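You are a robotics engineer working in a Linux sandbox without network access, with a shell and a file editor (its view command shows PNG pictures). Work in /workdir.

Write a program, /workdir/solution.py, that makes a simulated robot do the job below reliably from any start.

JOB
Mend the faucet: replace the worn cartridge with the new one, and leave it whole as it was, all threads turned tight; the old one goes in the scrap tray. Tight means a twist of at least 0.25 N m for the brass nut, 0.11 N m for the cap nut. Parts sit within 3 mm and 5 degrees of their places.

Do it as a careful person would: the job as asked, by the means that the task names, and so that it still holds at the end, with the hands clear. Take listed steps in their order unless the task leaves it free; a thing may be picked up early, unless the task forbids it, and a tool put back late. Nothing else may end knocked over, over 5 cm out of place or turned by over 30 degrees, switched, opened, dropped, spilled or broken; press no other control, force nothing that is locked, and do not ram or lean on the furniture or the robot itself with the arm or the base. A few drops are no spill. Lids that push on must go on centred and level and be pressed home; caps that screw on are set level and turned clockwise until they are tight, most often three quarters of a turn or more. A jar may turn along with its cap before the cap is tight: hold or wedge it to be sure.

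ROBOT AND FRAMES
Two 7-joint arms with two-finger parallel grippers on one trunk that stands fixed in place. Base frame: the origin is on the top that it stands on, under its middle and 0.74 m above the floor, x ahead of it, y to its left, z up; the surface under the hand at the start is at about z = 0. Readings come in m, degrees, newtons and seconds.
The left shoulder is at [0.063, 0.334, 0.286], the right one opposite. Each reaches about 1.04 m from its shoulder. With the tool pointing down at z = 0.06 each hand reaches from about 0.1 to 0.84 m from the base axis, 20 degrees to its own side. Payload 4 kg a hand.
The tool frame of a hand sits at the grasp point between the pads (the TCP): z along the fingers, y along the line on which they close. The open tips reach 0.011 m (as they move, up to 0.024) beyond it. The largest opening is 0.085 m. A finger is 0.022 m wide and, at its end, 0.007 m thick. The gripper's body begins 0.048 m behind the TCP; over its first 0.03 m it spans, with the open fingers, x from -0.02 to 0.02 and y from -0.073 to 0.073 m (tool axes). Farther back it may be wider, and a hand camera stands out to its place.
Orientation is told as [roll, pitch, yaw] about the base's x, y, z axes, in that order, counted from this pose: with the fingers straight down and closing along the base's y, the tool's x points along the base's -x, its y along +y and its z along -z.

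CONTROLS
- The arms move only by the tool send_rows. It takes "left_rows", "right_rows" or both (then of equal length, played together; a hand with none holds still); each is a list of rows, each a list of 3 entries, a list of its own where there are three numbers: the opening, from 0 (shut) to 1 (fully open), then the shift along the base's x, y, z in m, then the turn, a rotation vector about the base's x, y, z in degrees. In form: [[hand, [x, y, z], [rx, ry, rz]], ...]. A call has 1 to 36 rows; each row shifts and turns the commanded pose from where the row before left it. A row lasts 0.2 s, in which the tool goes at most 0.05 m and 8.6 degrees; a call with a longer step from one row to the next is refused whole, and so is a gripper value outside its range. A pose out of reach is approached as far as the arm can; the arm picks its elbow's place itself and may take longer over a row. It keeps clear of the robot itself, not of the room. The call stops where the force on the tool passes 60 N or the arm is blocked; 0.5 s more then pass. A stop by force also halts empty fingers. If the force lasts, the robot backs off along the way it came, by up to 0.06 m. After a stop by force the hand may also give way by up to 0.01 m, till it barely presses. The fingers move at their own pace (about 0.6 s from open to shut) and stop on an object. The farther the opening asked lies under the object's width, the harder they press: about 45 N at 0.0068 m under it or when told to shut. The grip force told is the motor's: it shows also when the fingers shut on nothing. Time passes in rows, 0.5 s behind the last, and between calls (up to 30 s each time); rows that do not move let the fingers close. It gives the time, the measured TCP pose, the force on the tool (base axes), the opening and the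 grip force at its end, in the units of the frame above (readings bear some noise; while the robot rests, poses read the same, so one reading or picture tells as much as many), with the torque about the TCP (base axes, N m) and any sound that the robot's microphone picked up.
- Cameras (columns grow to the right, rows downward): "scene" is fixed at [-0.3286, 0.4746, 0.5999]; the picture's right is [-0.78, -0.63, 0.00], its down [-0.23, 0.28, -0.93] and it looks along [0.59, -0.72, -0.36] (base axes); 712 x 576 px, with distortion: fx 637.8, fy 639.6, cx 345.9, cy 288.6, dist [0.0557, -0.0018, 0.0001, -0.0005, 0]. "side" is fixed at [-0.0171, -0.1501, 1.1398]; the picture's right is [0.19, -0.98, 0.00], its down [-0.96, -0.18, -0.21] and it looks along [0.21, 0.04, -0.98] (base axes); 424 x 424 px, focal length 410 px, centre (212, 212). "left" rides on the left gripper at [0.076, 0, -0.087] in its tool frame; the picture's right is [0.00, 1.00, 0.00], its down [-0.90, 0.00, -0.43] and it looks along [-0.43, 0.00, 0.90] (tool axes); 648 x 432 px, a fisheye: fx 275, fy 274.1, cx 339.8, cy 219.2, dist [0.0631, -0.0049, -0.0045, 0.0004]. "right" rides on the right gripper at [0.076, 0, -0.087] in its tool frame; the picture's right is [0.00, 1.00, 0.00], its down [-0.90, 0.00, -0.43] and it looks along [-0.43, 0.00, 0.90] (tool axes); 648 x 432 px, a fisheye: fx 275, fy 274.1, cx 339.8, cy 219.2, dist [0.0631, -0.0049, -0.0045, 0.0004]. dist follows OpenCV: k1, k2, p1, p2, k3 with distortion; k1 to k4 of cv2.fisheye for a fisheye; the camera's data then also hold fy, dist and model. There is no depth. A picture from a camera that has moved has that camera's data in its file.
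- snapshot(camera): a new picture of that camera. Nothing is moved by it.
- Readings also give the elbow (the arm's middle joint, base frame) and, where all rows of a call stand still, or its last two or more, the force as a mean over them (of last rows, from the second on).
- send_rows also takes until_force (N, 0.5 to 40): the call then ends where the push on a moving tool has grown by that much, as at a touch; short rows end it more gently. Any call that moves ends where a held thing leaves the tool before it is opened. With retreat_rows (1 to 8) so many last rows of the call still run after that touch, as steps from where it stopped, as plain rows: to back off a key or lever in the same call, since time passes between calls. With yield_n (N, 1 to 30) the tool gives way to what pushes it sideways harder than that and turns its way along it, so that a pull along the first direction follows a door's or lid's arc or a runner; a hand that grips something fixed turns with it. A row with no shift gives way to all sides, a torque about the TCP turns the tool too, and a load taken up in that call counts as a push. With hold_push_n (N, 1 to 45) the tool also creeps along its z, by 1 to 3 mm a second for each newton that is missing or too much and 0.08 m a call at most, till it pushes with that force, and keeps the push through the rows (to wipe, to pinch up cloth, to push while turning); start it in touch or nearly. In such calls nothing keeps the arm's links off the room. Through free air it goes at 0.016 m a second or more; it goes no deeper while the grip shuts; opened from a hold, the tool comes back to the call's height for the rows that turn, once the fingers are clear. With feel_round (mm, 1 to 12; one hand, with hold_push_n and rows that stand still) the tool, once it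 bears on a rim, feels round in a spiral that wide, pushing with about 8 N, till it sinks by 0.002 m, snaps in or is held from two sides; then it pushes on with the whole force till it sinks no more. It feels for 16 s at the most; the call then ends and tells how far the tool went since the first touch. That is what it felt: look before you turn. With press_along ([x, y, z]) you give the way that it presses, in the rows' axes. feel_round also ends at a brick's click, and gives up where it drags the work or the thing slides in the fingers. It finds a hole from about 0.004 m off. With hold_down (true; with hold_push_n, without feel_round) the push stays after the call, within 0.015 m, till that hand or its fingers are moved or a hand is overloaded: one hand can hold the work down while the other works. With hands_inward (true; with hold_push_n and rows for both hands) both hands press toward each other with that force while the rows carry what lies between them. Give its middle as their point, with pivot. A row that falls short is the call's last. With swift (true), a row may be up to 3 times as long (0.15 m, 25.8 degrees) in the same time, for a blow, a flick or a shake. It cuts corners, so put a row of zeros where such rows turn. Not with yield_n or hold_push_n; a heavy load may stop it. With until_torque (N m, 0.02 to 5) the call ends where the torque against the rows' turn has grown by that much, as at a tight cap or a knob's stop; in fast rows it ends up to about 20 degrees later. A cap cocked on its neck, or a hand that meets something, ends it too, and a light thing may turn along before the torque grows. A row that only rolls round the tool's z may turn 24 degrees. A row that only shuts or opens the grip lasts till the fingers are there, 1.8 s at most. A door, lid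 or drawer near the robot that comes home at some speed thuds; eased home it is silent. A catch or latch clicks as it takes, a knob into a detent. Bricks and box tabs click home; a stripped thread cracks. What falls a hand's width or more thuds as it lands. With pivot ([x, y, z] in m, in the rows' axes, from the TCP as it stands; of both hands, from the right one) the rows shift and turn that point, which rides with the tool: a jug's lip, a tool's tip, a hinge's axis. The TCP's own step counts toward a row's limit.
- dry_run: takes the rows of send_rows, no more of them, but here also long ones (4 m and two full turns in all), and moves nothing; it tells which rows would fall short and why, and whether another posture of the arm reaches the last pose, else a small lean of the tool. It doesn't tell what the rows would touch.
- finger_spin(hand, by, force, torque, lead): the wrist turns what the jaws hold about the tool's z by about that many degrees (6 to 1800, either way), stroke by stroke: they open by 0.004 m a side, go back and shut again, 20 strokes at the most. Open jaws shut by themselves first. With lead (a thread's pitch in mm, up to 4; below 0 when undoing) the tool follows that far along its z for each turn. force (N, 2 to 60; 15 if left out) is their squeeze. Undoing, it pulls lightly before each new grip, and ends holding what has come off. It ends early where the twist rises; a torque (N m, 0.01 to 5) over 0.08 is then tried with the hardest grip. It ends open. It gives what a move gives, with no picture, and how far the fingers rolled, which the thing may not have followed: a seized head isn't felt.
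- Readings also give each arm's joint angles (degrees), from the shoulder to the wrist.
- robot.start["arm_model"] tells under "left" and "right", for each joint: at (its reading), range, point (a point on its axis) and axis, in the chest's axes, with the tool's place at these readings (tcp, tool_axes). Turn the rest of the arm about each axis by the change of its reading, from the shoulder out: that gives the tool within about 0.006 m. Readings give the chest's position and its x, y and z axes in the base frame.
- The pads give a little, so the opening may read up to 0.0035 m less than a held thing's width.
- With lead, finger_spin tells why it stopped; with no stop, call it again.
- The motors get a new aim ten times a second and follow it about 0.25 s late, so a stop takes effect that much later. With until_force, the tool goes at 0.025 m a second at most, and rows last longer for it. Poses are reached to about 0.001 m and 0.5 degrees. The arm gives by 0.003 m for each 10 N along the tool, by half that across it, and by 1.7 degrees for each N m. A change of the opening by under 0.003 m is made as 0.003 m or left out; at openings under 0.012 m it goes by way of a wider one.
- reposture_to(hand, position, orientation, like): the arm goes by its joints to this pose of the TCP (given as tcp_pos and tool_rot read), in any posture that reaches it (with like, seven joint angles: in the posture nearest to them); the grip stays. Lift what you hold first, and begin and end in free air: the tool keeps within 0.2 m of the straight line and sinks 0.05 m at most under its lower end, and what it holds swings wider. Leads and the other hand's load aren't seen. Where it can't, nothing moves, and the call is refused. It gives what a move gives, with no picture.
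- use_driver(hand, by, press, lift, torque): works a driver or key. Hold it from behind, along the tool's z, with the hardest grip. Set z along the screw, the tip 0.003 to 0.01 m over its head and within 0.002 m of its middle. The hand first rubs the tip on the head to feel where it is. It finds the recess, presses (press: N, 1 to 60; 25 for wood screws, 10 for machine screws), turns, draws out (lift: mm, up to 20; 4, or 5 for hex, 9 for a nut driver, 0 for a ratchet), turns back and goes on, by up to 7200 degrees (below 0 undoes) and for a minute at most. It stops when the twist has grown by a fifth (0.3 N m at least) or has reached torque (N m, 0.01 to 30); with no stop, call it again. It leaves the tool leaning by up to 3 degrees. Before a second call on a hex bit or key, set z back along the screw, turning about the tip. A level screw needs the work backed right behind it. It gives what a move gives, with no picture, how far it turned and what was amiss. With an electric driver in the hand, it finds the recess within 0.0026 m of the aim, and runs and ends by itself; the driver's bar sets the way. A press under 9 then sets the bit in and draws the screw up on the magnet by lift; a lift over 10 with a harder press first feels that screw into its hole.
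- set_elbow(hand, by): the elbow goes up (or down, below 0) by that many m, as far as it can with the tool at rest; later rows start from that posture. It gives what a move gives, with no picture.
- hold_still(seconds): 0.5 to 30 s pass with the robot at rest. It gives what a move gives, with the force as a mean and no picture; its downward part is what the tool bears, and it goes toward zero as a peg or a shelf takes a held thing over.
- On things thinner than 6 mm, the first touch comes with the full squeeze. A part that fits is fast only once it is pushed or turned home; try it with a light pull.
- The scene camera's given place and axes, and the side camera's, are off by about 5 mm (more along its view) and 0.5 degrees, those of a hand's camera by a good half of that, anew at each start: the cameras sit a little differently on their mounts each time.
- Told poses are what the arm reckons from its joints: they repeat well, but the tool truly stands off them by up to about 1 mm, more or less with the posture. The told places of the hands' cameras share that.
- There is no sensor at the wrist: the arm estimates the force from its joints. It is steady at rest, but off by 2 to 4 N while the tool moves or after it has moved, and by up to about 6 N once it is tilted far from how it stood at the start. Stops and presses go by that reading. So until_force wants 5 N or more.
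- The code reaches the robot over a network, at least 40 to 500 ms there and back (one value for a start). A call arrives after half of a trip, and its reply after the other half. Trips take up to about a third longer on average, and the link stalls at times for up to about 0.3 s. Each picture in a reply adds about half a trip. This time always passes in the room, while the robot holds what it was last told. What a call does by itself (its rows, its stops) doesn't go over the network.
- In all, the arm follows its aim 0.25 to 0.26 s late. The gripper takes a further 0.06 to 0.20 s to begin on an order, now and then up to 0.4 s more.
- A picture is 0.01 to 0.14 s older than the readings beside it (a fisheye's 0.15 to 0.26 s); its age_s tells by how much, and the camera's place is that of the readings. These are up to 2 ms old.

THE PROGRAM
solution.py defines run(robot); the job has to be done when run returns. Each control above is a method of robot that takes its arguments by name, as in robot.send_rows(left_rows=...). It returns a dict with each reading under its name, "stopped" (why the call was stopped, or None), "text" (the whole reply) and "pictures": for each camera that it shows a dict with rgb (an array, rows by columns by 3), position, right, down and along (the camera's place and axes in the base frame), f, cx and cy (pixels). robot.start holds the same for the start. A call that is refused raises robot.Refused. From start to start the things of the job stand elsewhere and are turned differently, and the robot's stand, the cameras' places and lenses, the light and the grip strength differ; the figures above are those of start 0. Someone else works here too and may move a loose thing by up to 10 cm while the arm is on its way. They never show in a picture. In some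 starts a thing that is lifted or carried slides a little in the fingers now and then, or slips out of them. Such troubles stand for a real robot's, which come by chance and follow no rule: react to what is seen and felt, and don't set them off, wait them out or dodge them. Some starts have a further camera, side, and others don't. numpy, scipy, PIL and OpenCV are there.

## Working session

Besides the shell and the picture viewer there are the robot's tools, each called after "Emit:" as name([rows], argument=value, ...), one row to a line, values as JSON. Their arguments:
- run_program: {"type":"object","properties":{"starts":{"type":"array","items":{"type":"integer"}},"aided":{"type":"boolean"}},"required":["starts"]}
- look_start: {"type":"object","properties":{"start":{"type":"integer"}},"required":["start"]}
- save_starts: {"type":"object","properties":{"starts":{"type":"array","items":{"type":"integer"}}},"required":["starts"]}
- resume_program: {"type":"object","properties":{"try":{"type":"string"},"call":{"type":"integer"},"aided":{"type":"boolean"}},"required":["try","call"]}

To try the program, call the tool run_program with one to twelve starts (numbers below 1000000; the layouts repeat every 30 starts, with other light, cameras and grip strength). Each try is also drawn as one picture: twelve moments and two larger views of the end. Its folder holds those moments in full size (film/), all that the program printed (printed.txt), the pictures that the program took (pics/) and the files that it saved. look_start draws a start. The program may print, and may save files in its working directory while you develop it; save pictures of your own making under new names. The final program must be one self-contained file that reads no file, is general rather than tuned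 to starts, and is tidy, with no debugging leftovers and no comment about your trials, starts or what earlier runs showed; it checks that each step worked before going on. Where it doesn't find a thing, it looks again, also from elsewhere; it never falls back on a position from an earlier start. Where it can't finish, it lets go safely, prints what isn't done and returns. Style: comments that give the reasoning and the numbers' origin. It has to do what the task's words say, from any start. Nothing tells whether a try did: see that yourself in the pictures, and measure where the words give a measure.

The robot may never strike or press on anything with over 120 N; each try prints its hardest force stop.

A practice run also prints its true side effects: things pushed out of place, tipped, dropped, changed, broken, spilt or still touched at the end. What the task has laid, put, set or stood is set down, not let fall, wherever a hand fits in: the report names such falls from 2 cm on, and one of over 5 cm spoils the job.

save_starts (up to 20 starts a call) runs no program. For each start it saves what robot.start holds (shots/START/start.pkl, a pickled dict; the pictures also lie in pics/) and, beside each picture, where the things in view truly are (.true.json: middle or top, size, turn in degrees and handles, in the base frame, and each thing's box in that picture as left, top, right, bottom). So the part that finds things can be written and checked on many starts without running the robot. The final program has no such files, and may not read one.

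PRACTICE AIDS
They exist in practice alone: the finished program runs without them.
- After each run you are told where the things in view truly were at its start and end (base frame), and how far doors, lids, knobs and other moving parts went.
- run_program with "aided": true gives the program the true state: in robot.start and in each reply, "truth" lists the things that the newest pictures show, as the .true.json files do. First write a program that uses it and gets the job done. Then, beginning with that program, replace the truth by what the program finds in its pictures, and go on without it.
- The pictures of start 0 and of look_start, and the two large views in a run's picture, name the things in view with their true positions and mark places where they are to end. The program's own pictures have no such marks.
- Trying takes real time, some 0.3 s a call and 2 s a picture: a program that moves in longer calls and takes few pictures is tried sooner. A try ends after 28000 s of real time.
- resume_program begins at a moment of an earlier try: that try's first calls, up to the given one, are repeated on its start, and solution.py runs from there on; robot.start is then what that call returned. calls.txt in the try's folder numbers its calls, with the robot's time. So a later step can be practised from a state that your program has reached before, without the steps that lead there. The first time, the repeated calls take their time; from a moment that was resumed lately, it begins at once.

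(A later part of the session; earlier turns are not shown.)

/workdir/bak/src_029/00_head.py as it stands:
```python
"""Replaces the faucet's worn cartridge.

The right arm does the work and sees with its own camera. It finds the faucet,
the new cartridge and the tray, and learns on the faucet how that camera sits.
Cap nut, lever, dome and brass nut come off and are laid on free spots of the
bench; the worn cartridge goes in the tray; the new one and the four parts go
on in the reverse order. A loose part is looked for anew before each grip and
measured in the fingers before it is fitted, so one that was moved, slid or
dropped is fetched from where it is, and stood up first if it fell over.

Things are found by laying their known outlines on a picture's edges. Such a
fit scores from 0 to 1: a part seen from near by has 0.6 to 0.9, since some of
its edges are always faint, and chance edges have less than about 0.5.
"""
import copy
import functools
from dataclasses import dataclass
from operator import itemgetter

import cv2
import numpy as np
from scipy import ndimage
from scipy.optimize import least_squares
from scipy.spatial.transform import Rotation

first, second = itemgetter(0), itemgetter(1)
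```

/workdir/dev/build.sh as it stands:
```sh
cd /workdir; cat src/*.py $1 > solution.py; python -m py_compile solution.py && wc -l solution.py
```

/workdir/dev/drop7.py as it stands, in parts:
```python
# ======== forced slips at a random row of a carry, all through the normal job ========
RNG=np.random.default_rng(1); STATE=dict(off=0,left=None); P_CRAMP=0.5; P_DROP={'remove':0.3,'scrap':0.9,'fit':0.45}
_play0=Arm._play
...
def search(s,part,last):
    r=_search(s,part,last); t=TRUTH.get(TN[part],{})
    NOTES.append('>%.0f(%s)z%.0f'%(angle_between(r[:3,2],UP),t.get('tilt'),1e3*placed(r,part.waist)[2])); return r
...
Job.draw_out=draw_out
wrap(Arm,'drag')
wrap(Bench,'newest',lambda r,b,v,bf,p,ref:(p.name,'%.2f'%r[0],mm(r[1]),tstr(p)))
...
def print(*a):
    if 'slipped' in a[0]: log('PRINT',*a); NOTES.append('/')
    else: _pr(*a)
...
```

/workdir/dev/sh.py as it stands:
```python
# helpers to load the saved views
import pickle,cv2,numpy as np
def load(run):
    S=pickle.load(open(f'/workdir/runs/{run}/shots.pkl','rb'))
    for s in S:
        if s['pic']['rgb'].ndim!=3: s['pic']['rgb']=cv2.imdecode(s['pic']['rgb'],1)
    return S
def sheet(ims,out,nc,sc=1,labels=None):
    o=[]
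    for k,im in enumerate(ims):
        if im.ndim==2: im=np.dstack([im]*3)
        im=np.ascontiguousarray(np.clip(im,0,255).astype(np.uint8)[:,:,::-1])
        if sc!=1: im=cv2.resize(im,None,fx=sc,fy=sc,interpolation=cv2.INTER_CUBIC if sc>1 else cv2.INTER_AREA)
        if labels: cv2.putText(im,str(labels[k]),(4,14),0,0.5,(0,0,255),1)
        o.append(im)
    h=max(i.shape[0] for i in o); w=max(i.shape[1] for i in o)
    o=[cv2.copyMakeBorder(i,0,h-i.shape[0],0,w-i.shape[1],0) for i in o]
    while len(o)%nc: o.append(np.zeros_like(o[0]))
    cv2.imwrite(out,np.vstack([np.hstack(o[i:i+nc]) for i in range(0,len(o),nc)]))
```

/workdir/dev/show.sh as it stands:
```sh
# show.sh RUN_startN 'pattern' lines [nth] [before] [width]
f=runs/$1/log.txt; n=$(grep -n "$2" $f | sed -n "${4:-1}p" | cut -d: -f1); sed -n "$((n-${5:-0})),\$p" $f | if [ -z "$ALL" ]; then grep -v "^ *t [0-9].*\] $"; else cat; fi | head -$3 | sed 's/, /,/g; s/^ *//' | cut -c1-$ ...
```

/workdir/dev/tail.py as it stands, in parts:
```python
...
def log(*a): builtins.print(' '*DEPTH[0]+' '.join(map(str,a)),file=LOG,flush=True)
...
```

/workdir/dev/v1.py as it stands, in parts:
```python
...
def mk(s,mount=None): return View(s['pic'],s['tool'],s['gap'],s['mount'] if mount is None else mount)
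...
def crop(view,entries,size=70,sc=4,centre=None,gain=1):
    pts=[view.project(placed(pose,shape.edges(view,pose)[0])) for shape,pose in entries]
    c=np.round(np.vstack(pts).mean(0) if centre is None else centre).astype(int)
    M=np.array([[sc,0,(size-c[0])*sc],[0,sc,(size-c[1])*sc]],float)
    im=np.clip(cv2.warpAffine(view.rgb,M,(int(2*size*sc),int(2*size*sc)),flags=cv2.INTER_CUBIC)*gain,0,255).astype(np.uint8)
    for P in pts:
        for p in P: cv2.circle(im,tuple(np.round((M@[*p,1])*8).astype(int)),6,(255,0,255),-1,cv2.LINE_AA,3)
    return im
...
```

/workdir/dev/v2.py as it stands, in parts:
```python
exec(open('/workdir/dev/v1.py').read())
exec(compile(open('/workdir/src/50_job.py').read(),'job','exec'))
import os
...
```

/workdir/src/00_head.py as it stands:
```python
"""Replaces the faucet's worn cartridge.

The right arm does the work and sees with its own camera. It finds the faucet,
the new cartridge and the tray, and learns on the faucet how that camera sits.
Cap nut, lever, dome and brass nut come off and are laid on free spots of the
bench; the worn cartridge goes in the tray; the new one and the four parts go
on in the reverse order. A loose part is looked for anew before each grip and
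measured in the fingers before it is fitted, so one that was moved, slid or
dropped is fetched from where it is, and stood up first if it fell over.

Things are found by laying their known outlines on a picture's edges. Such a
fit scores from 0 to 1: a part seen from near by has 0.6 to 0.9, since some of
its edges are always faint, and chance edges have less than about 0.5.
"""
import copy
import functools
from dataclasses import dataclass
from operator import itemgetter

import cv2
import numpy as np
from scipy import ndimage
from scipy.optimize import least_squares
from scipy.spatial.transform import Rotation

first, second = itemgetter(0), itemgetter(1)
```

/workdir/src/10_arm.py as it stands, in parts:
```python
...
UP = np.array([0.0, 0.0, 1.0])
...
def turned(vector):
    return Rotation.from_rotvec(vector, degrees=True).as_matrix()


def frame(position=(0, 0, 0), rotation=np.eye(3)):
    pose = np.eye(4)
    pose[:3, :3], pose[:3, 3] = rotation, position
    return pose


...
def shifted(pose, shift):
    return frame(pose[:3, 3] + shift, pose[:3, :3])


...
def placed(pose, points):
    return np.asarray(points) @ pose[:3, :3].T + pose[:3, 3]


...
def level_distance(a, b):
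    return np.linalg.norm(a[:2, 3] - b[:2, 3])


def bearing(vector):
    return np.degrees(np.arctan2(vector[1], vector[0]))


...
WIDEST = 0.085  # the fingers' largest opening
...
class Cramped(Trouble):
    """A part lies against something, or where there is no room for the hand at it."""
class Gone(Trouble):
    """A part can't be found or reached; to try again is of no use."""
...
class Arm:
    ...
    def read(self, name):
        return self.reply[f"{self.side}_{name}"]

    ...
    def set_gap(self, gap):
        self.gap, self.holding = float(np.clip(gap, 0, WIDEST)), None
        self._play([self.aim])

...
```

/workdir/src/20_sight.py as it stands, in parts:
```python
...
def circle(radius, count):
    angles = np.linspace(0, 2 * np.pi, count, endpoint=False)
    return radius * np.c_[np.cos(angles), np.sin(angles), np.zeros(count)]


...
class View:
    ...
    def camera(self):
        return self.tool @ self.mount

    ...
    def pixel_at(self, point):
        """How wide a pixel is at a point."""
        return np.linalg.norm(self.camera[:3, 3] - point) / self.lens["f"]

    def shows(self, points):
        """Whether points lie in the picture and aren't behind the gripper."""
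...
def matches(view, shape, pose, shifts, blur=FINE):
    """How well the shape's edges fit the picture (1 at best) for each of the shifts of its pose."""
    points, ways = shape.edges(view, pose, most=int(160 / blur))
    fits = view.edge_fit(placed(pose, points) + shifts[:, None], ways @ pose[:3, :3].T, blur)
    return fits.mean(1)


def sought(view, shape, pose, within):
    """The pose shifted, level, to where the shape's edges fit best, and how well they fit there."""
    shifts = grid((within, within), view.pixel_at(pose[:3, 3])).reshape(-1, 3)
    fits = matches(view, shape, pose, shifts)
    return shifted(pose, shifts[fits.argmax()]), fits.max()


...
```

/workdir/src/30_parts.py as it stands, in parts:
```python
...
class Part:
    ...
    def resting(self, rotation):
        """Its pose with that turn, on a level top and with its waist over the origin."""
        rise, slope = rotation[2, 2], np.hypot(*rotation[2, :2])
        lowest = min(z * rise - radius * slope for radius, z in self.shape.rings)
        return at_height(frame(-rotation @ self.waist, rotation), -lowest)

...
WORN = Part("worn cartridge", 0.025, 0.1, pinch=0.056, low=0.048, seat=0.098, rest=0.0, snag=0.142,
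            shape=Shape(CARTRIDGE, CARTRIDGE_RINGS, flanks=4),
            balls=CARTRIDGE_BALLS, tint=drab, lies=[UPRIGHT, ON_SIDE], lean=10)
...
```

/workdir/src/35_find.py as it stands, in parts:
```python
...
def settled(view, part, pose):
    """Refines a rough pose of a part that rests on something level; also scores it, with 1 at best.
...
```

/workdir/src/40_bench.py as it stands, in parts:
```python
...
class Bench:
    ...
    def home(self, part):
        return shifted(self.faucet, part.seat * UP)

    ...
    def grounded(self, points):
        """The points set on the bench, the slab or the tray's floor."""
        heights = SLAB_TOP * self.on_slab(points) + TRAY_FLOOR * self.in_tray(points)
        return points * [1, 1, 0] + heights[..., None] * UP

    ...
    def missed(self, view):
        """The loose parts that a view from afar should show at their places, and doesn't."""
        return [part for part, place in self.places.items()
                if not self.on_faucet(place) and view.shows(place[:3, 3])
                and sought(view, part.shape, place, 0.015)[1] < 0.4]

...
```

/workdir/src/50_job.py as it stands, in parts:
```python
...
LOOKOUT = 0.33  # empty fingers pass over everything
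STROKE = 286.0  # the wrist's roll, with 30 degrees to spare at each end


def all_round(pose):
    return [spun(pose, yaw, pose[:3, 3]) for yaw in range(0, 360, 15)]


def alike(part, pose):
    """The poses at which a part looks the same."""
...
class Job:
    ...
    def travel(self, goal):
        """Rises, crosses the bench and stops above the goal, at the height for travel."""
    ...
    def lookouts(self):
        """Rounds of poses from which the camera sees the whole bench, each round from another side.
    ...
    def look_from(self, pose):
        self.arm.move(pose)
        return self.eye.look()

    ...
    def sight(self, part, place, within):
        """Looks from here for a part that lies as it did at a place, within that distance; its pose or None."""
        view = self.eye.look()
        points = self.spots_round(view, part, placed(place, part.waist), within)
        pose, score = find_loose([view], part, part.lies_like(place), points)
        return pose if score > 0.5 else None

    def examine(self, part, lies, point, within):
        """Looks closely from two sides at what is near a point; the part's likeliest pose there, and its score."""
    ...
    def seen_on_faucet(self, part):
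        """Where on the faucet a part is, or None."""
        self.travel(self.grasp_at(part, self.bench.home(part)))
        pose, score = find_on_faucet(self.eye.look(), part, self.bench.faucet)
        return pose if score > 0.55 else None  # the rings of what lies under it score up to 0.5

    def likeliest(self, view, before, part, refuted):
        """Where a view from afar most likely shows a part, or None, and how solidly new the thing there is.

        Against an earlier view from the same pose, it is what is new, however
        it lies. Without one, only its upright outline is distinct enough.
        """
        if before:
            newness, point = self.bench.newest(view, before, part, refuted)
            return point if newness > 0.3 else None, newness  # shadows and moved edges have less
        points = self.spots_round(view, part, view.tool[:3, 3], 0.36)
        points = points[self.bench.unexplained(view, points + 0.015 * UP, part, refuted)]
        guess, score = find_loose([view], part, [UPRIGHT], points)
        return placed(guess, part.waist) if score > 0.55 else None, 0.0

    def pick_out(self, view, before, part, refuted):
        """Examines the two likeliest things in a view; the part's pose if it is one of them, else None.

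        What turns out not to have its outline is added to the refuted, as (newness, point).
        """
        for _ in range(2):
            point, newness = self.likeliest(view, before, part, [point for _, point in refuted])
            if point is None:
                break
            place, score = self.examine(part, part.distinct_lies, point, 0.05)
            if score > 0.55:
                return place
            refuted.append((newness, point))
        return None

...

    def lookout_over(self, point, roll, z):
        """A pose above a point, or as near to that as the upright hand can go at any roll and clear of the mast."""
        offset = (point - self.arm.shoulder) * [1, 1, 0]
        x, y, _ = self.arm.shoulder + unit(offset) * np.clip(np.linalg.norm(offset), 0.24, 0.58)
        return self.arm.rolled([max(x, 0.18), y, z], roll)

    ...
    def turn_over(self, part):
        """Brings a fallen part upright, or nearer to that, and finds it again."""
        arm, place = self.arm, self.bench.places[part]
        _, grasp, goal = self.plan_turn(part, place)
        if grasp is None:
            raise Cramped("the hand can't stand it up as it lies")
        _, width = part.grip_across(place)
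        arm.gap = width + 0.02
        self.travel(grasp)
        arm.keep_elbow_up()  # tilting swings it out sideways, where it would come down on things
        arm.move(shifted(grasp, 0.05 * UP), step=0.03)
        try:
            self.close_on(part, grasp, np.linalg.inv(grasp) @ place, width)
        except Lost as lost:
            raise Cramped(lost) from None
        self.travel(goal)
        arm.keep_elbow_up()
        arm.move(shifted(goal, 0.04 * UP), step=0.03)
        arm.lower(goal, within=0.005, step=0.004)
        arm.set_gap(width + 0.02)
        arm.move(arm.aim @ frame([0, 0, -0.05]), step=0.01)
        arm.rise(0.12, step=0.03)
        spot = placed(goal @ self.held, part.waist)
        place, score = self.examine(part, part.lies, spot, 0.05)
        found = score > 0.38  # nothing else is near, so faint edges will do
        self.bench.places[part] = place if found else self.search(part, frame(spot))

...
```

View /workdir/tmp/a.png

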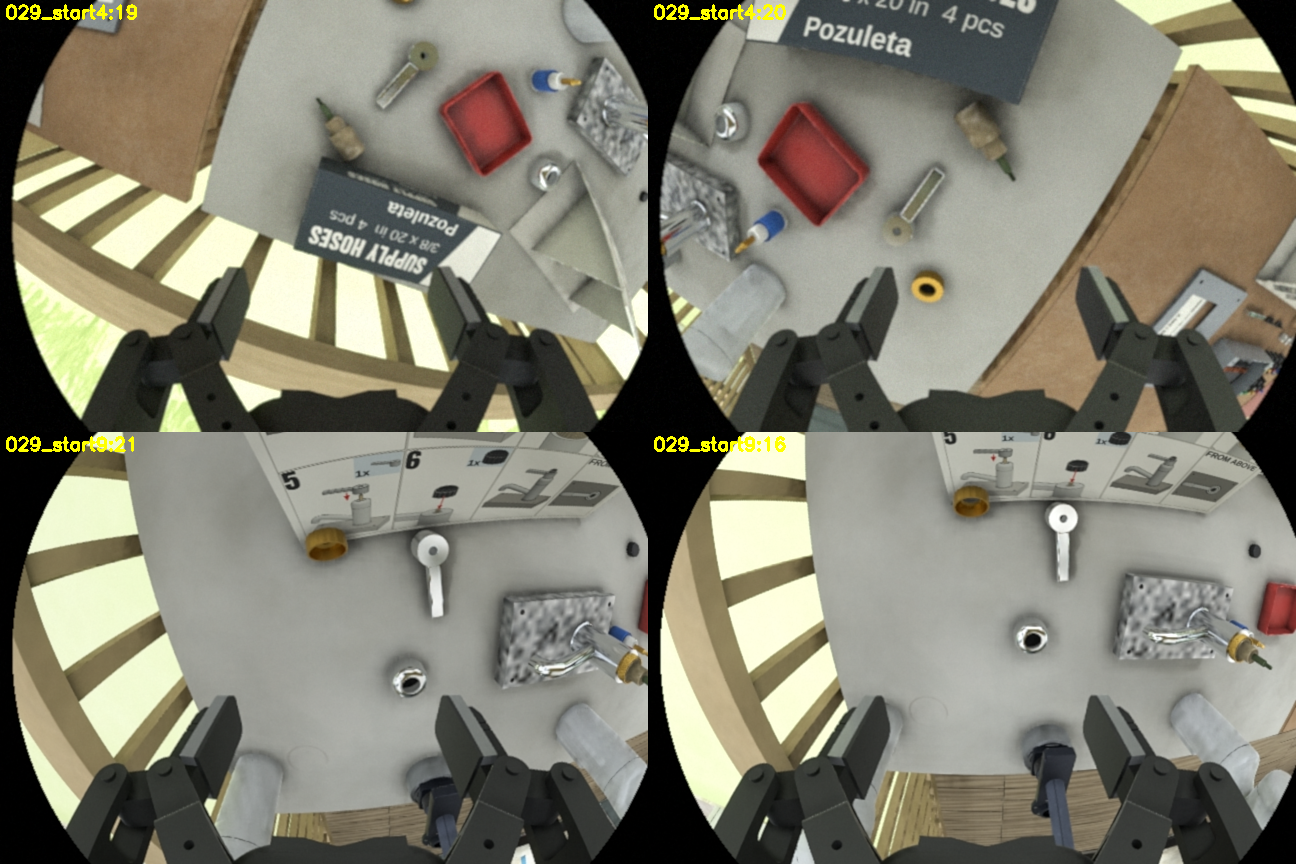

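```bash
cd /workdir && cat dev/v1.py | head -40; grep -n "find_loose worn" runs/029_start4/log.txt | awk '{ if ($0 ~ /views 2/) print }' | sed 's/, /,/g' | cut -c1-150 | awk -F'share' '{split($2,a," "); if (a[1]>0.39) print}' | head -20; grep -n -B3 "share 0.[45].*views 2" runs/029_start4/log.txt | grep SHOT | head -30 | tr '\n' ' '
```

```text
import sys,time,glob; sys.path.insert(0,'/workdir/dev')
from sh import *
for f in sorted(glob.glob('/workdir/src/[0-4]*.py')): exec(compile(open(f).read(),f,'exec'))
np.set_printoptions(precision=2,suppress=True,linewidth=170)
def mk(s,mount=None): return View(s['pic'],s['tool'],s['gap'],s['mount'] if mount is None else mount)
def truth(s,name):
    for t in s['truth'] or []:
        if t['name']==name: return t
def crop(view,entries,size=70,sc=4,centre=None,gain=1):
    pts=[view.project(placed(pose,shape.edges(view,pose)[0])) for shape,pose in entries]
    c=np.round(np.vstack(pts).mean(0) if centre is None else centre).astype(int)
    M=np.array([[sc,0,(size-c[0])*sc],[0,sc,(size-c[1])*sc]],float)
    im=np.clip(cv2.warpAffine(view.rgb,M,(int(2*size*sc),int(2*size*sc)),flags=cv2.INTER_CUBIC)*gain,0,255).astype(np.uint8)
    for P in pts:
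        for p in P: cv2.circle(im,tuple(np.round((M@[*p,1])*8).astype(int)),6,(255,0,255),-1,cv2.LINE_AA,3)
    return im
import re,ast
TNS={'cap nut':CAP,'lever':LEVER,'dome':DOME,'brass nut':NUT,'worn cartridge':WORN,'new cartridge':NEW}
def drops(runs):
    """(run, part name, truth dict, [shot indices])"""
    out=[]
    for d in runs:
        L=open(f'/workdir/runs/{d}/log.txt').read().splitlines(); last=None
        for i,l in enumerate(L):
            s=l.strip()
            if s.startswith('SHOT'): last=int(s.split()[1])
            if s.startswith('DROP'):
                name=re.match(r'DROP (.*?) \d',s)[1]; t=ast.literal_eval(s[s.index('{'):]); ks=[last]
                for m in L[i+1:]:
                    m=m.strip()
                    if m.startswith('SHOT'): ks.append(int(m.split()[1]))
                    if m.startswith('TAKE') or len(ks)>=3: break
                out.append((d,name,t,ks))
    return out
R15=[f'015_start{n}' for n in (0,2,3,5,7,8,9,11,12,13,17,19)]
208:  find_loose worn cartridge [473.4,-578.7,17.2] yaw 57.8 tilt 90.0 share 0.40 TRUE [0.447,-0.623] yaw 147.0 tilt 90 z [-0.007,0.042] views 2 lies 
347:  find_loose worn cartridge [475.2,-581.7,17.2] yaw 56.6 tilt 90.0 share 0.43 TRUE [0.447,-0.623] yaw 147.0 tilt 90 z [-0.007,0.042] views 2 lies 
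415:  find_loose worn cartridge [474.4,-581.9,17.2] yaw 56.6 tilt 90.0 share 0.41 TRUE [0.447,-0.623] yaw 147.0 tilt 90 z [-0.007,0.042] views 2 lies 
503:  find_loose worn cartridge [446.2,-601.3,17.2] yaw 56.0 tilt 90.0 share 0.46 TRUE [0.418,-0.644] yaw 147.0 tilt 90 z [-0.007,0.042] views 2 lies 
518:  find_loose worn cartridge [446.2,-600.6,17.2] yaw 56.8 tilt 90.0 share 0.45 TRUE [0.418,-0.644] yaw 147.0 tilt 90 z [-0.007,0.042] views 2 lies 
550:  find_loose worn cartridge [445.3,-601.4,17.2] yaw 57.3 tilt 90.0 share 0.45 TRUE [0.418,-0.644] yaw 147.0 tilt 90 z [-0.007,0.042] views 2 lies 
652:  find_loose worn cartridge [443.9,-600.7,17.2] yaw 61.5 tilt 90.0 share 0.40 TRUE [0.418,-0.644] yaw 147.0 tilt 90 z [-0.007,0.042] views 2 lies 
790:  find_loose worn cartridge [418.9,-629.6,17.2] yaw 57.0 tilt 90.0 share 0.47 TRUE [0.391,-0.672] yaw 147.0 tilt 90 z [-0.007,0.041] views 2 lies 
824:  find_loose worn cartridge [419.8,-630.0,17.2] yaw 56.8 tilt 90.0 share 0.49 TRUE [0.391,-0.672] yaw 147.0 tilt 90 z [-0.007,0.041] views 2 lies 
921:  find_loose worn cartridge [345.2,-263.5,-0.0] yaw 0.0 tilt 0.0 share 0.41 TRUE [0.391,-0.672] yaw 147.0 tilt 90 z [-0.007,0.041] views 2 lies 2 
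956:  find_loose worn cartridge [418.8,-629.7,17.2] yaw 56.7 tilt 90.0 share 0.48 TRUE [0.391,-0.672] yaw 147.0 tilt 90 z [-0.007,0.041] views 2 lies 
1052:  find_loose worn cartridge [404.7,-667.2,17.2] yaw 57.0 tilt 90.0 share 0.45 TRUE [0.377,-0.709] yaw 147.0 tilt 90 z [-0.007,0.041] views 2 lies
1063:  find_loose worn cartridge [404.7,-667.1,17.2] yaw 56.7 tilt 90.0 share 0.48 TRUE [0.377,-0.709] yaw 147.0 tilt 90 z [-0.007,0.041] views 2 lies
207-  SHOT 20 346-  SHOT 42 414-  SHOT 53 502-  SHOT 66 517-  SHOT 68 549-  SHOT 73 651-  SHOT 89 789-  SHOT 110 823-  SHOT 115 920-  SHOT 131 955-  SHOT 137 1051-  SHOT 152 1062-  SHOT 154 
```

```bash
cd /workdir && cat > dev/t_w.py <<'EOF'
exec(open('/workdir/dev/v1.py').read())
S=load('029_start4'); ims=[]
for k,xy in ((19,(0.4734,-0.5787)),(20,(0.4734,-0.5787)),(109,(0.4189,-0.6296)),(110,(0.4189,-0.6296)),(151,(0.4047,-0.6672)),(152,(0.4047,-0.6672))):
    v=mk(S[k]); p=frame([*xy,0.0172],turned(57*UP)@turned([0,-90,0]))
    p,m=sought(v,WORN.shape,p,0.008); q,sc=settled(v,WORN,p)
    print(k,(v.camera[:3,3]).round(2),'%.2f %.2f match %.2f'%(m,sc,matches(v,WORN.shape,q,np.zeros((1,3)))[0]),q[:3,3]*1e3,bearing(q[:,2]),'px %.2f mm'%(1e3*v.pixel_at(q[:3,3])))
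    ims.append(crop(v,[(WORN.shape,q)],size=55,sc=4))
cv2.imwrite('/workdir/tmp/a.png',np.vstack([np.hstack(ims[:3]),np.hstack(ims[3:])])[...,::-1])
EOF
python dev/t_w.py
```

```text
19 [ 0.4  -0.64  0.42] 0.37 0.40 match 0.38 [ 472.36 -578.5    17.2 ] -122.41896846695673 px 1.49 mm
20 [ 0.5  -0.59  0.33] 0.40 0.42 match 0.40 [ 474.69 -578.85   17.2 ] -121.93352455250555 px 1.13 mm
109 [ 0.32 -0.7   0.23] 0.58 0.52 match 0.58 [ 417.43 -629.69   17.2 ] -123.046106792474 px 0.89 mm
110 [ 0.42 -0.71  0.23] 0.47 0.48 match 0.47 [ 420.37 -629.38   17.2 ] -123.15574321270527 px 0.84 mm
151 [ 0.37 -0.73  0.23] 0.48 0.46 match 0.49 [ 403.45 -667.94   17.2 ] -123.02253411850221 px 0.83 mm
152 [ 0.43 -0.7   0.23] 0.55 0.50 match 0.54 [ 406.09 -666.59   17.2 ] -123.26741302219742 px 0.80 mm
```

View /workdir/tmp/a.png

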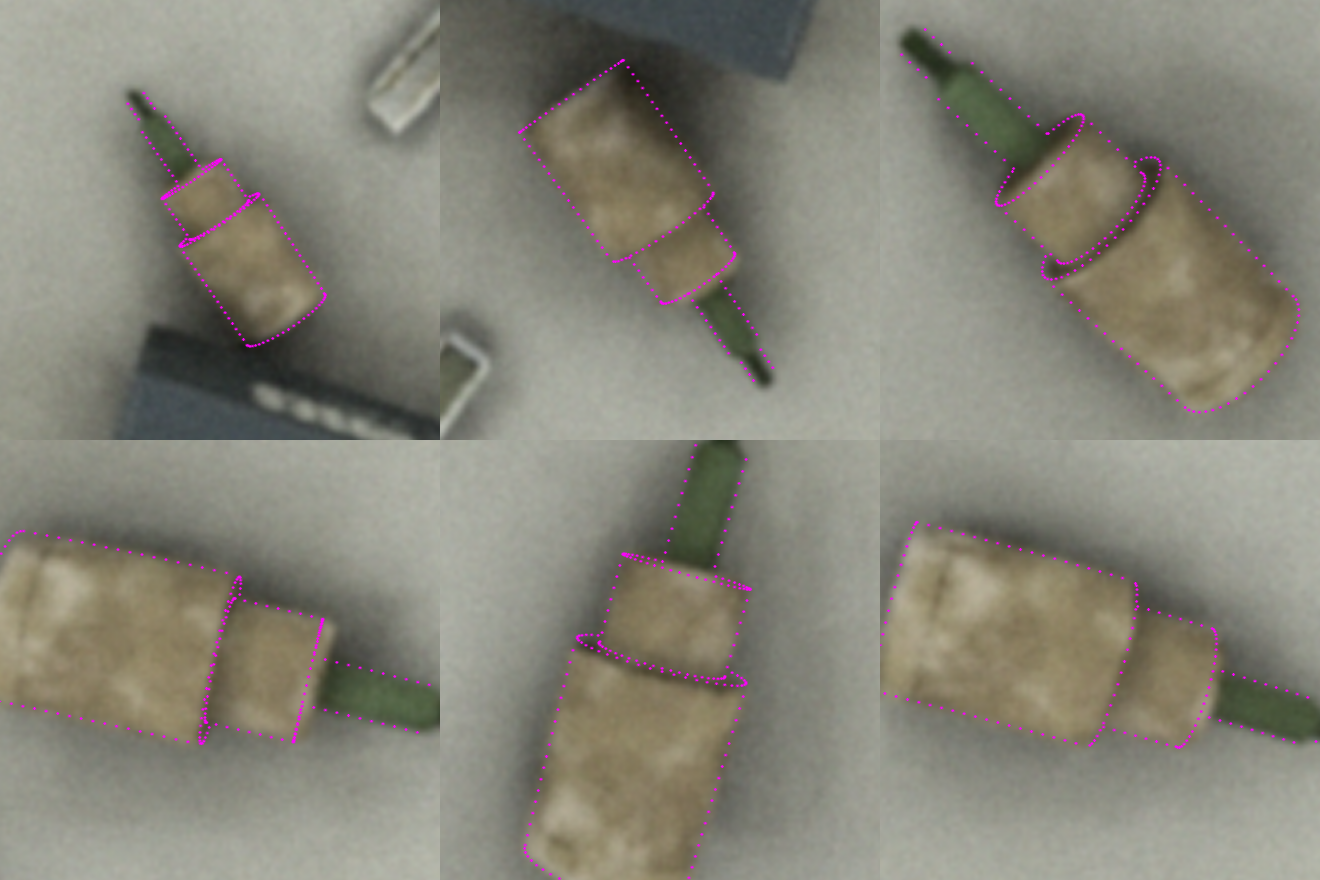

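```bash
cd /workdir && python - <<'EOF'
import glob,re,collections,numpy as np
D=collections.defaultdict(list)
for f in glob.glob('runs/02[1-9]_start*/log.txt'):
    for l in open(f):
        m=re.search(r'find_loose (.*?) (\[.*?\]) yaw (\S+) tilt (\S+) share (\S+) TRUE (\[.*?\]) yaw \S+ tilt (\S+) .*views (\d) lies (\d)',l)
        if not m: continue
        name,p,yaw,tilt,sc,t,tt,views,lies=m.groups(); p=np.array(eval(p))/1e3; t=np.array(eval(t)); tilt=float(tilt)
        if views=='1' and int(lies)<=2 and tilt<20 and float(tt)<20:
            off=0.0375*np.array([np.cos(np.radians(float(yaw))),np.sin(np.radians(float(yaw)))])*(name=='lever')
            D[name,np.linalg.norm(p[:2]+off-t)<0.008].append((float(sc),f.split('/')[1]))
for k in sorted(D):
    a=sorted(D[k]); print(k,len(a),np.percentile([x[0] for x in a],[0,1,5,25,50,100]).round(2),a[:5] if k[1] else a[-4:])
EOF
```

```text
('brass nut', np.True_) 45 [0.67 0.68 0.72 0.75 0.78 0.92] [(0.67, '028_start8'), (0.69, '028_start4'), (0.72, '028_start5'), (0.72, '028_start6'), (0.72, '029_start4')]
('cap nut', np.False_) 2 [0.38 0.38 0.38 0.39 0.4  0.43] [(0.38, '028_start9'), (0.43, '028_start9')]
('cap nut', np.True_) 93 [0.54 0.54 0.65 0.69 0.72 0.81] [(0.54, '021_start3'), (0.54, '028_start9'), (0.6, '021_start19'), (0.64, '028_start1'), (0.64, '029_start6')]
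('dome', np.False_) 9 [0.29 0.3  0.34 0.42 0.53 0.56] [(0.54, '029_start4'), (0.55, '029_start4'), (0.56, '029_start4'), (0.56, '029_start4')]
('dome', np.True_) 90 [0.6  0.61 0.66 0.76 0.84 0.95] [(0.6, '028_start10'), (0.61, '028_start10'), (0.64, '024_start3'), (0.64, '028_start1'), (0.64, '028_start5')]
('lever', np.False_) 1 [0.33 0.33 0.33 0.33 0.33 0.33] [(0.33, '029_start9')]
('lever', np.True_) 131 [0.55 0.58 0.64 0.68 0.73 0.84] [(0.55, '021_start19'), (0.57, '021_start12'), (0.62, '022_start19'), (0.64, '024_start0'), (0.64, '024_start19')]
('new cartridge', np.False_) 1 [0.42 0.42 0.42 0.42 0.42 0.42] [(0.42, '028_start11')]
('new cartridge', np.True_) 31 [0.39 0.46 0.63 0.72 0.77 0.84] [(0.39, '028_start11'), (0.63, '028_start11'), (0.63, '028_start4'), (0.64, '028_start4'), (0.67, '028_start5')]
('worn cartridge', np.True_) 17 [0.55 0.56 0.59 0.66 0.7  0.8 ] [(0.55, '028_start5'), (0.6, '028_start1'), (0.63, '029_start9'), (0.64, '028_start8'), (0.66, '028_start8')]
```

```bash
cd /workdir && python - <<'EOF'
def sub(path, old, new):
    s=open(path).read(); assert s.count(old)==1,(path,old[:60],s.count(old)); open(path,'w').write(s.replace(old,new))
def between(path,a,b,new):
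    s=open(path).read(); i,j=s.index(a),s.index(b); assert i<j; open(path,'w').write(s[:i]+new+s[j:])
H,A,B,J='src/00_head.py','src/10_arm.py','src/40_bench.py','src/50_job.py'
sub(H,'''import functools
''','''import functools
from collections import namedtuple
''')
sub(J,'''STROKE = 286.0  # the wrist's roll, with 30 degrees to spare at each end
''','''STROKE = 286.0  # the wrist's roll, with 30 degrees to spare at each end

CLEAR = 0.55  # chance edges never fit so well
FAINT = 0.38  # a part of the bench's own shade may fit no better; this will do where nothing else is likely

# A thing that was examined and did not clearly have a part's outline, with the best fit on it.
Doubt = namedtuple("Doubt", "point newness place score")
''')
sub(J,'''        return pose if score > 0.5 else None
''','''        return pose if score > 0.5 or score > FAINT and level_distance(pose, place) < 0.005 else None
''')
sub(J,'''        return pose if score > 0.55 else None  # the rings''','''        return pose if score > CLEAR else None  # the rings''')
sub(J,'''        return placed(guess, part.waist) if score > 0.55 else None, 0.0''','''        return placed(guess, part.waist) if score > CLEAR else None, 0.0''')
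between(J,'    def pick_out(','    def lookout_over(','''    def pick_out(self, view, before, part, doubts):
        """Examines the two likeliest things in a view; the part's pose if it clearly is one of them, else None."""
        for _ in range(2):
            point, newness = self.likeliest(view, before, part, [doubt.point for doubt in doubts])
            if point is None:
                break
            place, score = self.examine(part, part.distinct_lies, point, 0.05)
            if score > CLEAR:
                return place
            doubts.append(Doubt(point, newness, place, score))
        return None

    def search(self, part, last):
        """Looks for a part that is not where it should be, first near where it last was, then all over the bench."""
        bench = self.bench
        doubts = {each: [] for each in bench.places}
        self.arm.set_gap(WIDEST)
        fell_near_faucet = level_distance(last, bench.faucet) < 0.05
        place = self.seen_on_faucet(part) if fell_near_faucet else None
        if place is not None:
            return place
        again = sorted(self.first_views, key=lambda view: level_distance(view.tool, last) - view.shows(last[:3, 3]))
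        others = [self.lookout_over(last[:3, 3], roll, LOOKOUT) for roll in (0, 90)] + sum(self.lookouts()[1:], [])
        for lookout, before in [(view.tool, view) for view in again] + [(pose, None) for pose in others]:
            self.travel(lookout)
            view = self.look_from(lookout)
            # A falling part can knock another away and come to lie in its place, so the others are tracked first.
            for each in [other for other in bench.missed(view) if other is not part] + [part]:
                place = self.pick_out(view, before, each, doubts[each])
                if place is not None:
                    bench.places[each] = place
            if place is not None:
                return place
        return self.best_guess(part, doubts[part], fell_near_faucet)

    def best_guess(self, part, doubts, fell_near_faucet):
        """Where a part is that was nowhere seen clearly: it is faint, leans on something or is on the faucet."""
        doubt = max(doubts, key=lambda doubt: doubt.newness + doubt.score, default=None)
        if doubt and doubt.newness + doubt.score > (1.1 if fell_near_faucet else 0.7):
            if doubt.score > FAINT:
                return doubt.place
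            self.bench.places[part] = shifted(part.resting(ON_SIDE), self.bench.grounded(doubt.point))
            raise Cramped("it seems to lean on something")
        if fell_near_faucet:  # chrome on chrome is hard to see; the grip will tell
            return shifted(self.bench.home(part), part.rest * UP)
        raise Gone("it is nowhere to be seen")

''')
sub(J,'''        found = score > 0.38  # nothing else is near, so faint edges will do
        self.bench.places[part] = place if found else self.search(part, frame(spot))''','''        self.bench.places[part] = place if score > FAINT else self.search(part, frame(spot))''')
EOF
sh dev/show.sh 029_start2 'FIT dome' 30 1 0 200;  sh dev/show.sh 029_start9 'FIT brass' 30 1 0 200; sed -n 471,484p runs/029_start4/log.txt | sed 's/, /,/g' | cut -c1-200;  sed -n 473,484p runs/029_start6/log.txt | sed 's/, /,/g' | cut -c1-200
```

```text
FIT dome
TAKE dome
PRINT dome: the hand can't get at it
LET_GO
DRAW_OUT dome [2000.0,2000.0,0.0] yaw 0.0 tilt 0.0 TRUE [0.732,-0.651] yaw -167.0 tilt 180 z [0.0,0.032]
way_out [-28.3,-28.3,0.0] (0.0s)
PRINT dome: the hand can't get at it
FAILED dome TRUE [0.732,-0.651] yaw -167.0 tilt 180 z [0.0,0.032]
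LET_GO
LET_GO
END cap nut TRUE [0.36,-0.48] yaw -74.0 tilt 0 z [0.0,0.015]
END lever TRUE [0.5,-0.214] yaw -104.0 tilt 0 z [0.0,0.026]
END dome TRUE [0.732,-0.651] yaw -167.0 tilt 180 z [0.0,0.032]
END brass nut TRUE [0.325,-0.1] yaw -59.0 tilt 0 z [0.13,0.148]
END worn cartridge TRUE [0.358,-0.328] yaw -135.0 tilt 0 z [0.004,0.104]
END new cartridge TRUE [0.325,-0.1] yaw 21.0 tilt 0 z [0.098,0.198]
FIT brass nut
TAKE brass nut
PRINT brass nut: the hand can't get at it
LET_GO
DRAW_OUT brass nut [2000.0,2000.0,0.0] yaw 0.0 tilt 0.0 TRUE [0.438,0.14] yaw -114.0 tilt 122 z [-0.009,0.058]
way_out [-28.3,-28.3,0.0] (0.0s)
PRINT brass nut: the hand can't get at it
FAILED brass nut TRUE [0.438,0.14] yaw -114.0 tilt 122 z [-0.009,0.058]
LET_GO
LET_GO
END cap nut TRUE [0.42,-0.39] yaw -61.0 tilt 0 z [0.0,0.015]
END lever TRUE [0.384,0.012] yaw 7.0 tilt 11 z [-0.014,0.033]
END dome TRUE [0.24,0.05] yaw -44.0 tilt 0 z [0.0,0.032]
END brass nut TRUE [0.438,0.14] yaw -114.0 tilt 122 z [-0.009,0.058]
END worn cartridge TRUE [0.314,-0.525] yaw -168.0 tilt 0 z [0.004,0.104]
END new cartridge TRUE [0.275,-0.25] yaw 109.0 tilt 0 z [0.098,0.198]
DRAW_OUT worn cartridge [472.0,-615.0,17.2] yaw 0.0 tilt 90.0 TRUE [0.447,-0.623] yaw 147.0 tilt 90 z [-0.007,0.042]
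 way_out [-37.0,-15.3,0.0] (0.0s)
 t 735.4 [420.0,70.1,359.6] e [-0.0,0.1,-0.4] [-0.2,0.0,138.1] F [-0.7,0.1,0.5] Tz 0.05 op 0.0139 g 0.0 j [54,32,12,53,-6,95,-86] 
 t 740.0 [449.9,-615.2,360.0] e [-0.1,-0.2,0.0] [-0.1,-0.2,112.5] F [0.0,0.8,0.3] Tz -0.01 op 0.0139 g 0.0 j [-20,25,28,67,-11,91,-22] 
 t 741.4 [450.0,-614.6,244.8] e [0.0,0.4,-0.2] [0.0,-0.2,112.5] F [-0.9,0.2,1.5] Tz 0.05 op 0.0139 g 0.1 j [-20,28,26,84,-13,71,-20] 
 t 743.1 [450.3,-615.0,137.0] e [0.3,0.0,-0.2] [0.0,-0.2,112.5] F [-0.1,0.3,-0.3] Tz 0.02 op 0.0139 g 0.0 j [-21,35,24,94,-16,55,-17] 
 t 747.3 [450.4,-614.8,58.1] e [0.4,0.2,25.9] [-0.1,-0.2,112.5] F [-0.1,0.3,-0.8] Tz 0.07 op 0.0139 g 0.0 j [-23,42,21,98,-20,44,-14] r18: TOUCH
 t 748.5 [450.4,-615.2,58.0] e [0.4,-0.2,25.8] [-0.1,-0.2,112.5] F [-0.5,0.3,-0.3] Tz 0.08 op 0.0139 g 0.0 j [-23,42,21,98,-20,44,-14] r3: TOUCH
 DRAG
  t 750.7 [415.3,-632.3,58.1] e [2.3,-2.0,0.1] [-0.5,0.1,112.5] F [1.4,1.4,8.9] Tz 0.05 op 0.0139 g 0.6 j [-28,40,20,102,-20,41,-9] 
 t 753.5 [413.8,-630.2,240.5] e [-1.5,2.1,-4.5] [0.0,-0.2,112.5] F [-0.3,0.8,-0.3] Tz 0.04 op 0.0139 g 0.1 j [-23,25,26,89,-12,69,-16] 
SHOT 63
DRAWN TRUE [0.418,-0.644] yaw 147.0 tilt 90 z [-0.007,0.042]
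SEARCH worn cartridge
DRAW_OUT cap nut [345.8,-109.8,14.8] yaw -180.0 tilt 180.0 TRUE [0.346,-0.109] yaw -37.0 tilt 180 z [0.0,0.015]
 way_out [40.0,0.0,0.0] (0.0s)
 t 720.3 [344.3,-139.4,244.1] e [0.1,0.3,-0.8] [-0.1,0.1,-81.9] F [0.1,-0.5,0.5] Tz -0.01 op 0.0851 g 0.0 j [-2,13,-42,108,10,63,54] 
 t 725.9 [345.9,-110.3,244.4] e [0.1,-0.5,-0.6] [-0.1,0.0,90.0] F [-1.1,-0.9,0.8] Tz 0.0 op 0.014 g 0.1 j [28,12,-11,106,3,63,-130] 
 t 727.5 [345.7,-110.0,137.1] e [-0.1,-0.2,-0.1] [-0.1,0.1,90.1] F [-0.7,-1.5,0.5] Tz 0.14 op 0.014 g 0.1 j [28,22,-12,117,7,42,-134] 
 t 732.4 [345.8,-109.8,38.6] e [-0.0,-0.0,6.4] [0.0,0.1,90.1] F [-1.1,-0.6,2.1] Tz 0.03 op 0.014 g 0.0 j [32,34,-7,122,10,24,-137] r22: TOUCH
 t 733.5 [346.2,-109.6,38.7] e [0.4,0.2,6.5] [-0.1,0.1,90.1] F [-1.0,0.0,0.7] Tz 0.04 op 0.014 g 0.1 j [32,34,-7,122,10,24,-137] r2: TOUCH
 DRAG
  t 735.7 [385.6,-109.2,38.6] e [-0.2,0.6,-0.1] [0.1,0.0,90.1] F [-4.2,-0.5,7.3] Tz -0.01 op 0.014 g 1.4 j [29,36,-7,116,9,28,-133] 
 t 738.7 [386.0,-110.2,243.4] e [0.4,-1.0,-1.6] [-0.1,0.0,90.0] F [-0.3,0.1,-0.8] Tz 0.0 op 0.014 g 0.1 j [26,16,-9,101,3,64,-127] 
SHOT 50
DRAWN TRUE [0.384,-0.108] yaw -37.0 tilt 180 z [0.0,0.015]
```

```bash
cd /workdir && python - <<'EOF'
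import cv2,numpy as np,glob
ims=[]
for d in ['029_start2','029_start4','029_start6','029_start9','028_start0','028_start1','028_start3','028_start5']:
    m=cv2.imread(f'runs/{d}/map.png'); m=cv2.resize(m,None,fx=1.7,fy=1.7,interpolation=0)
    P=lambda x,y:(int((x+0.1)/0.005*1.7),int((y+0.88)/0.005*1.7))
    cv2.circle(m,P(0.063,-0.334),int(0.74/0.005*1.7),(0,0,255),1); cv2.circle(m,P(0.063,-0.334),4,(0,0,255),-1)
    for x in (0.2,0.4,0.6): cv2.line(m,P(x,-0.88),P(x,-0.85),(0,255,0),1)
    cv2.putText(m,d,(5,480),0,0.5,(0,255,255),1); ims.append(m)
cv2.imwrite('tmp/a.png',np.vstack([np.hstack(ims[:4]),np.hstack(ims[4:])]))
EOF
```

```text
(no output)
```

View /workdir/tmp/a.png

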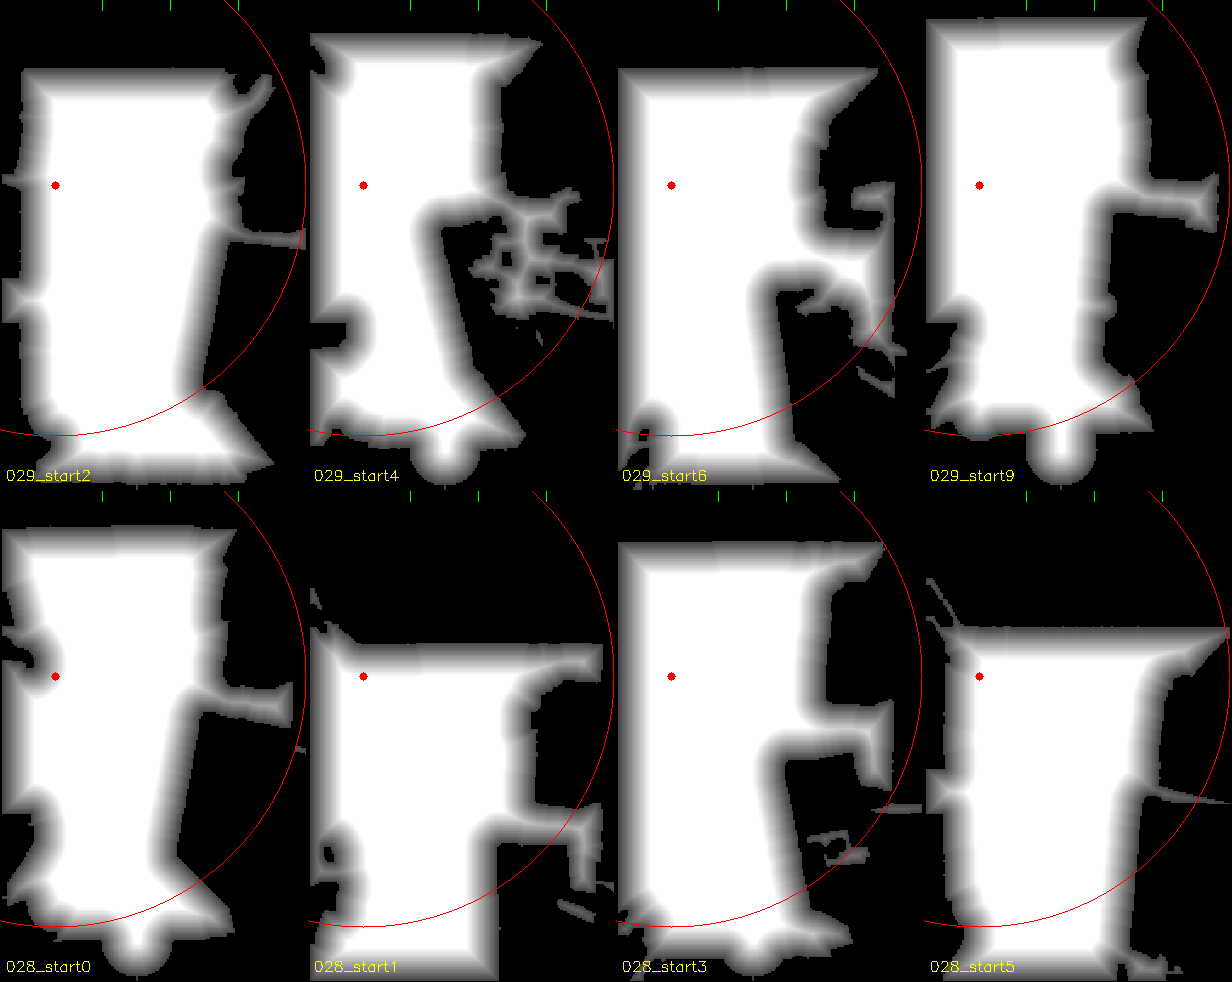

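View /workdir/runs/029_start2/film.png

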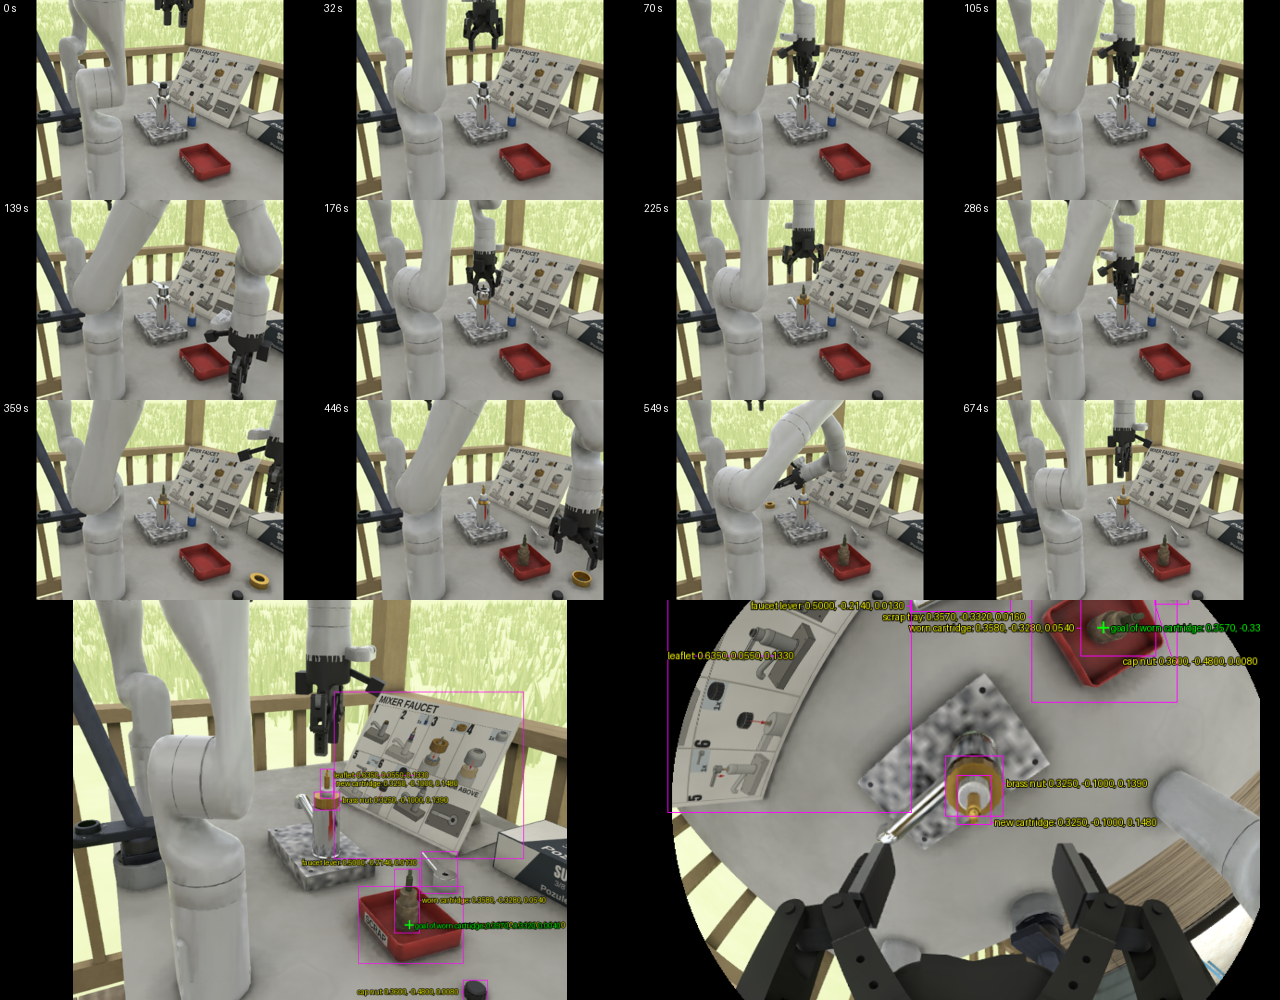

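```bash
cd /workdir && sh dev/build.sh; python dev/unused.py; awk 'length>120' solution.py; sed -i 's/P_CRAMP=0.5/P_CRAMP=0.25/' dev/drop7.py; sed -i "s/^wrap(Arm,'drag')/wrap(Arm,'drag'); wrap(Job,'best_guess')/" dev/drop7.py; sh dev/build.sh "dev/tail.py dev/drop7.py"; cp -r src bak/src_030
```

```text
1862 solution.py
unused run 1848
local bright_blue green
2003 solution.py
```

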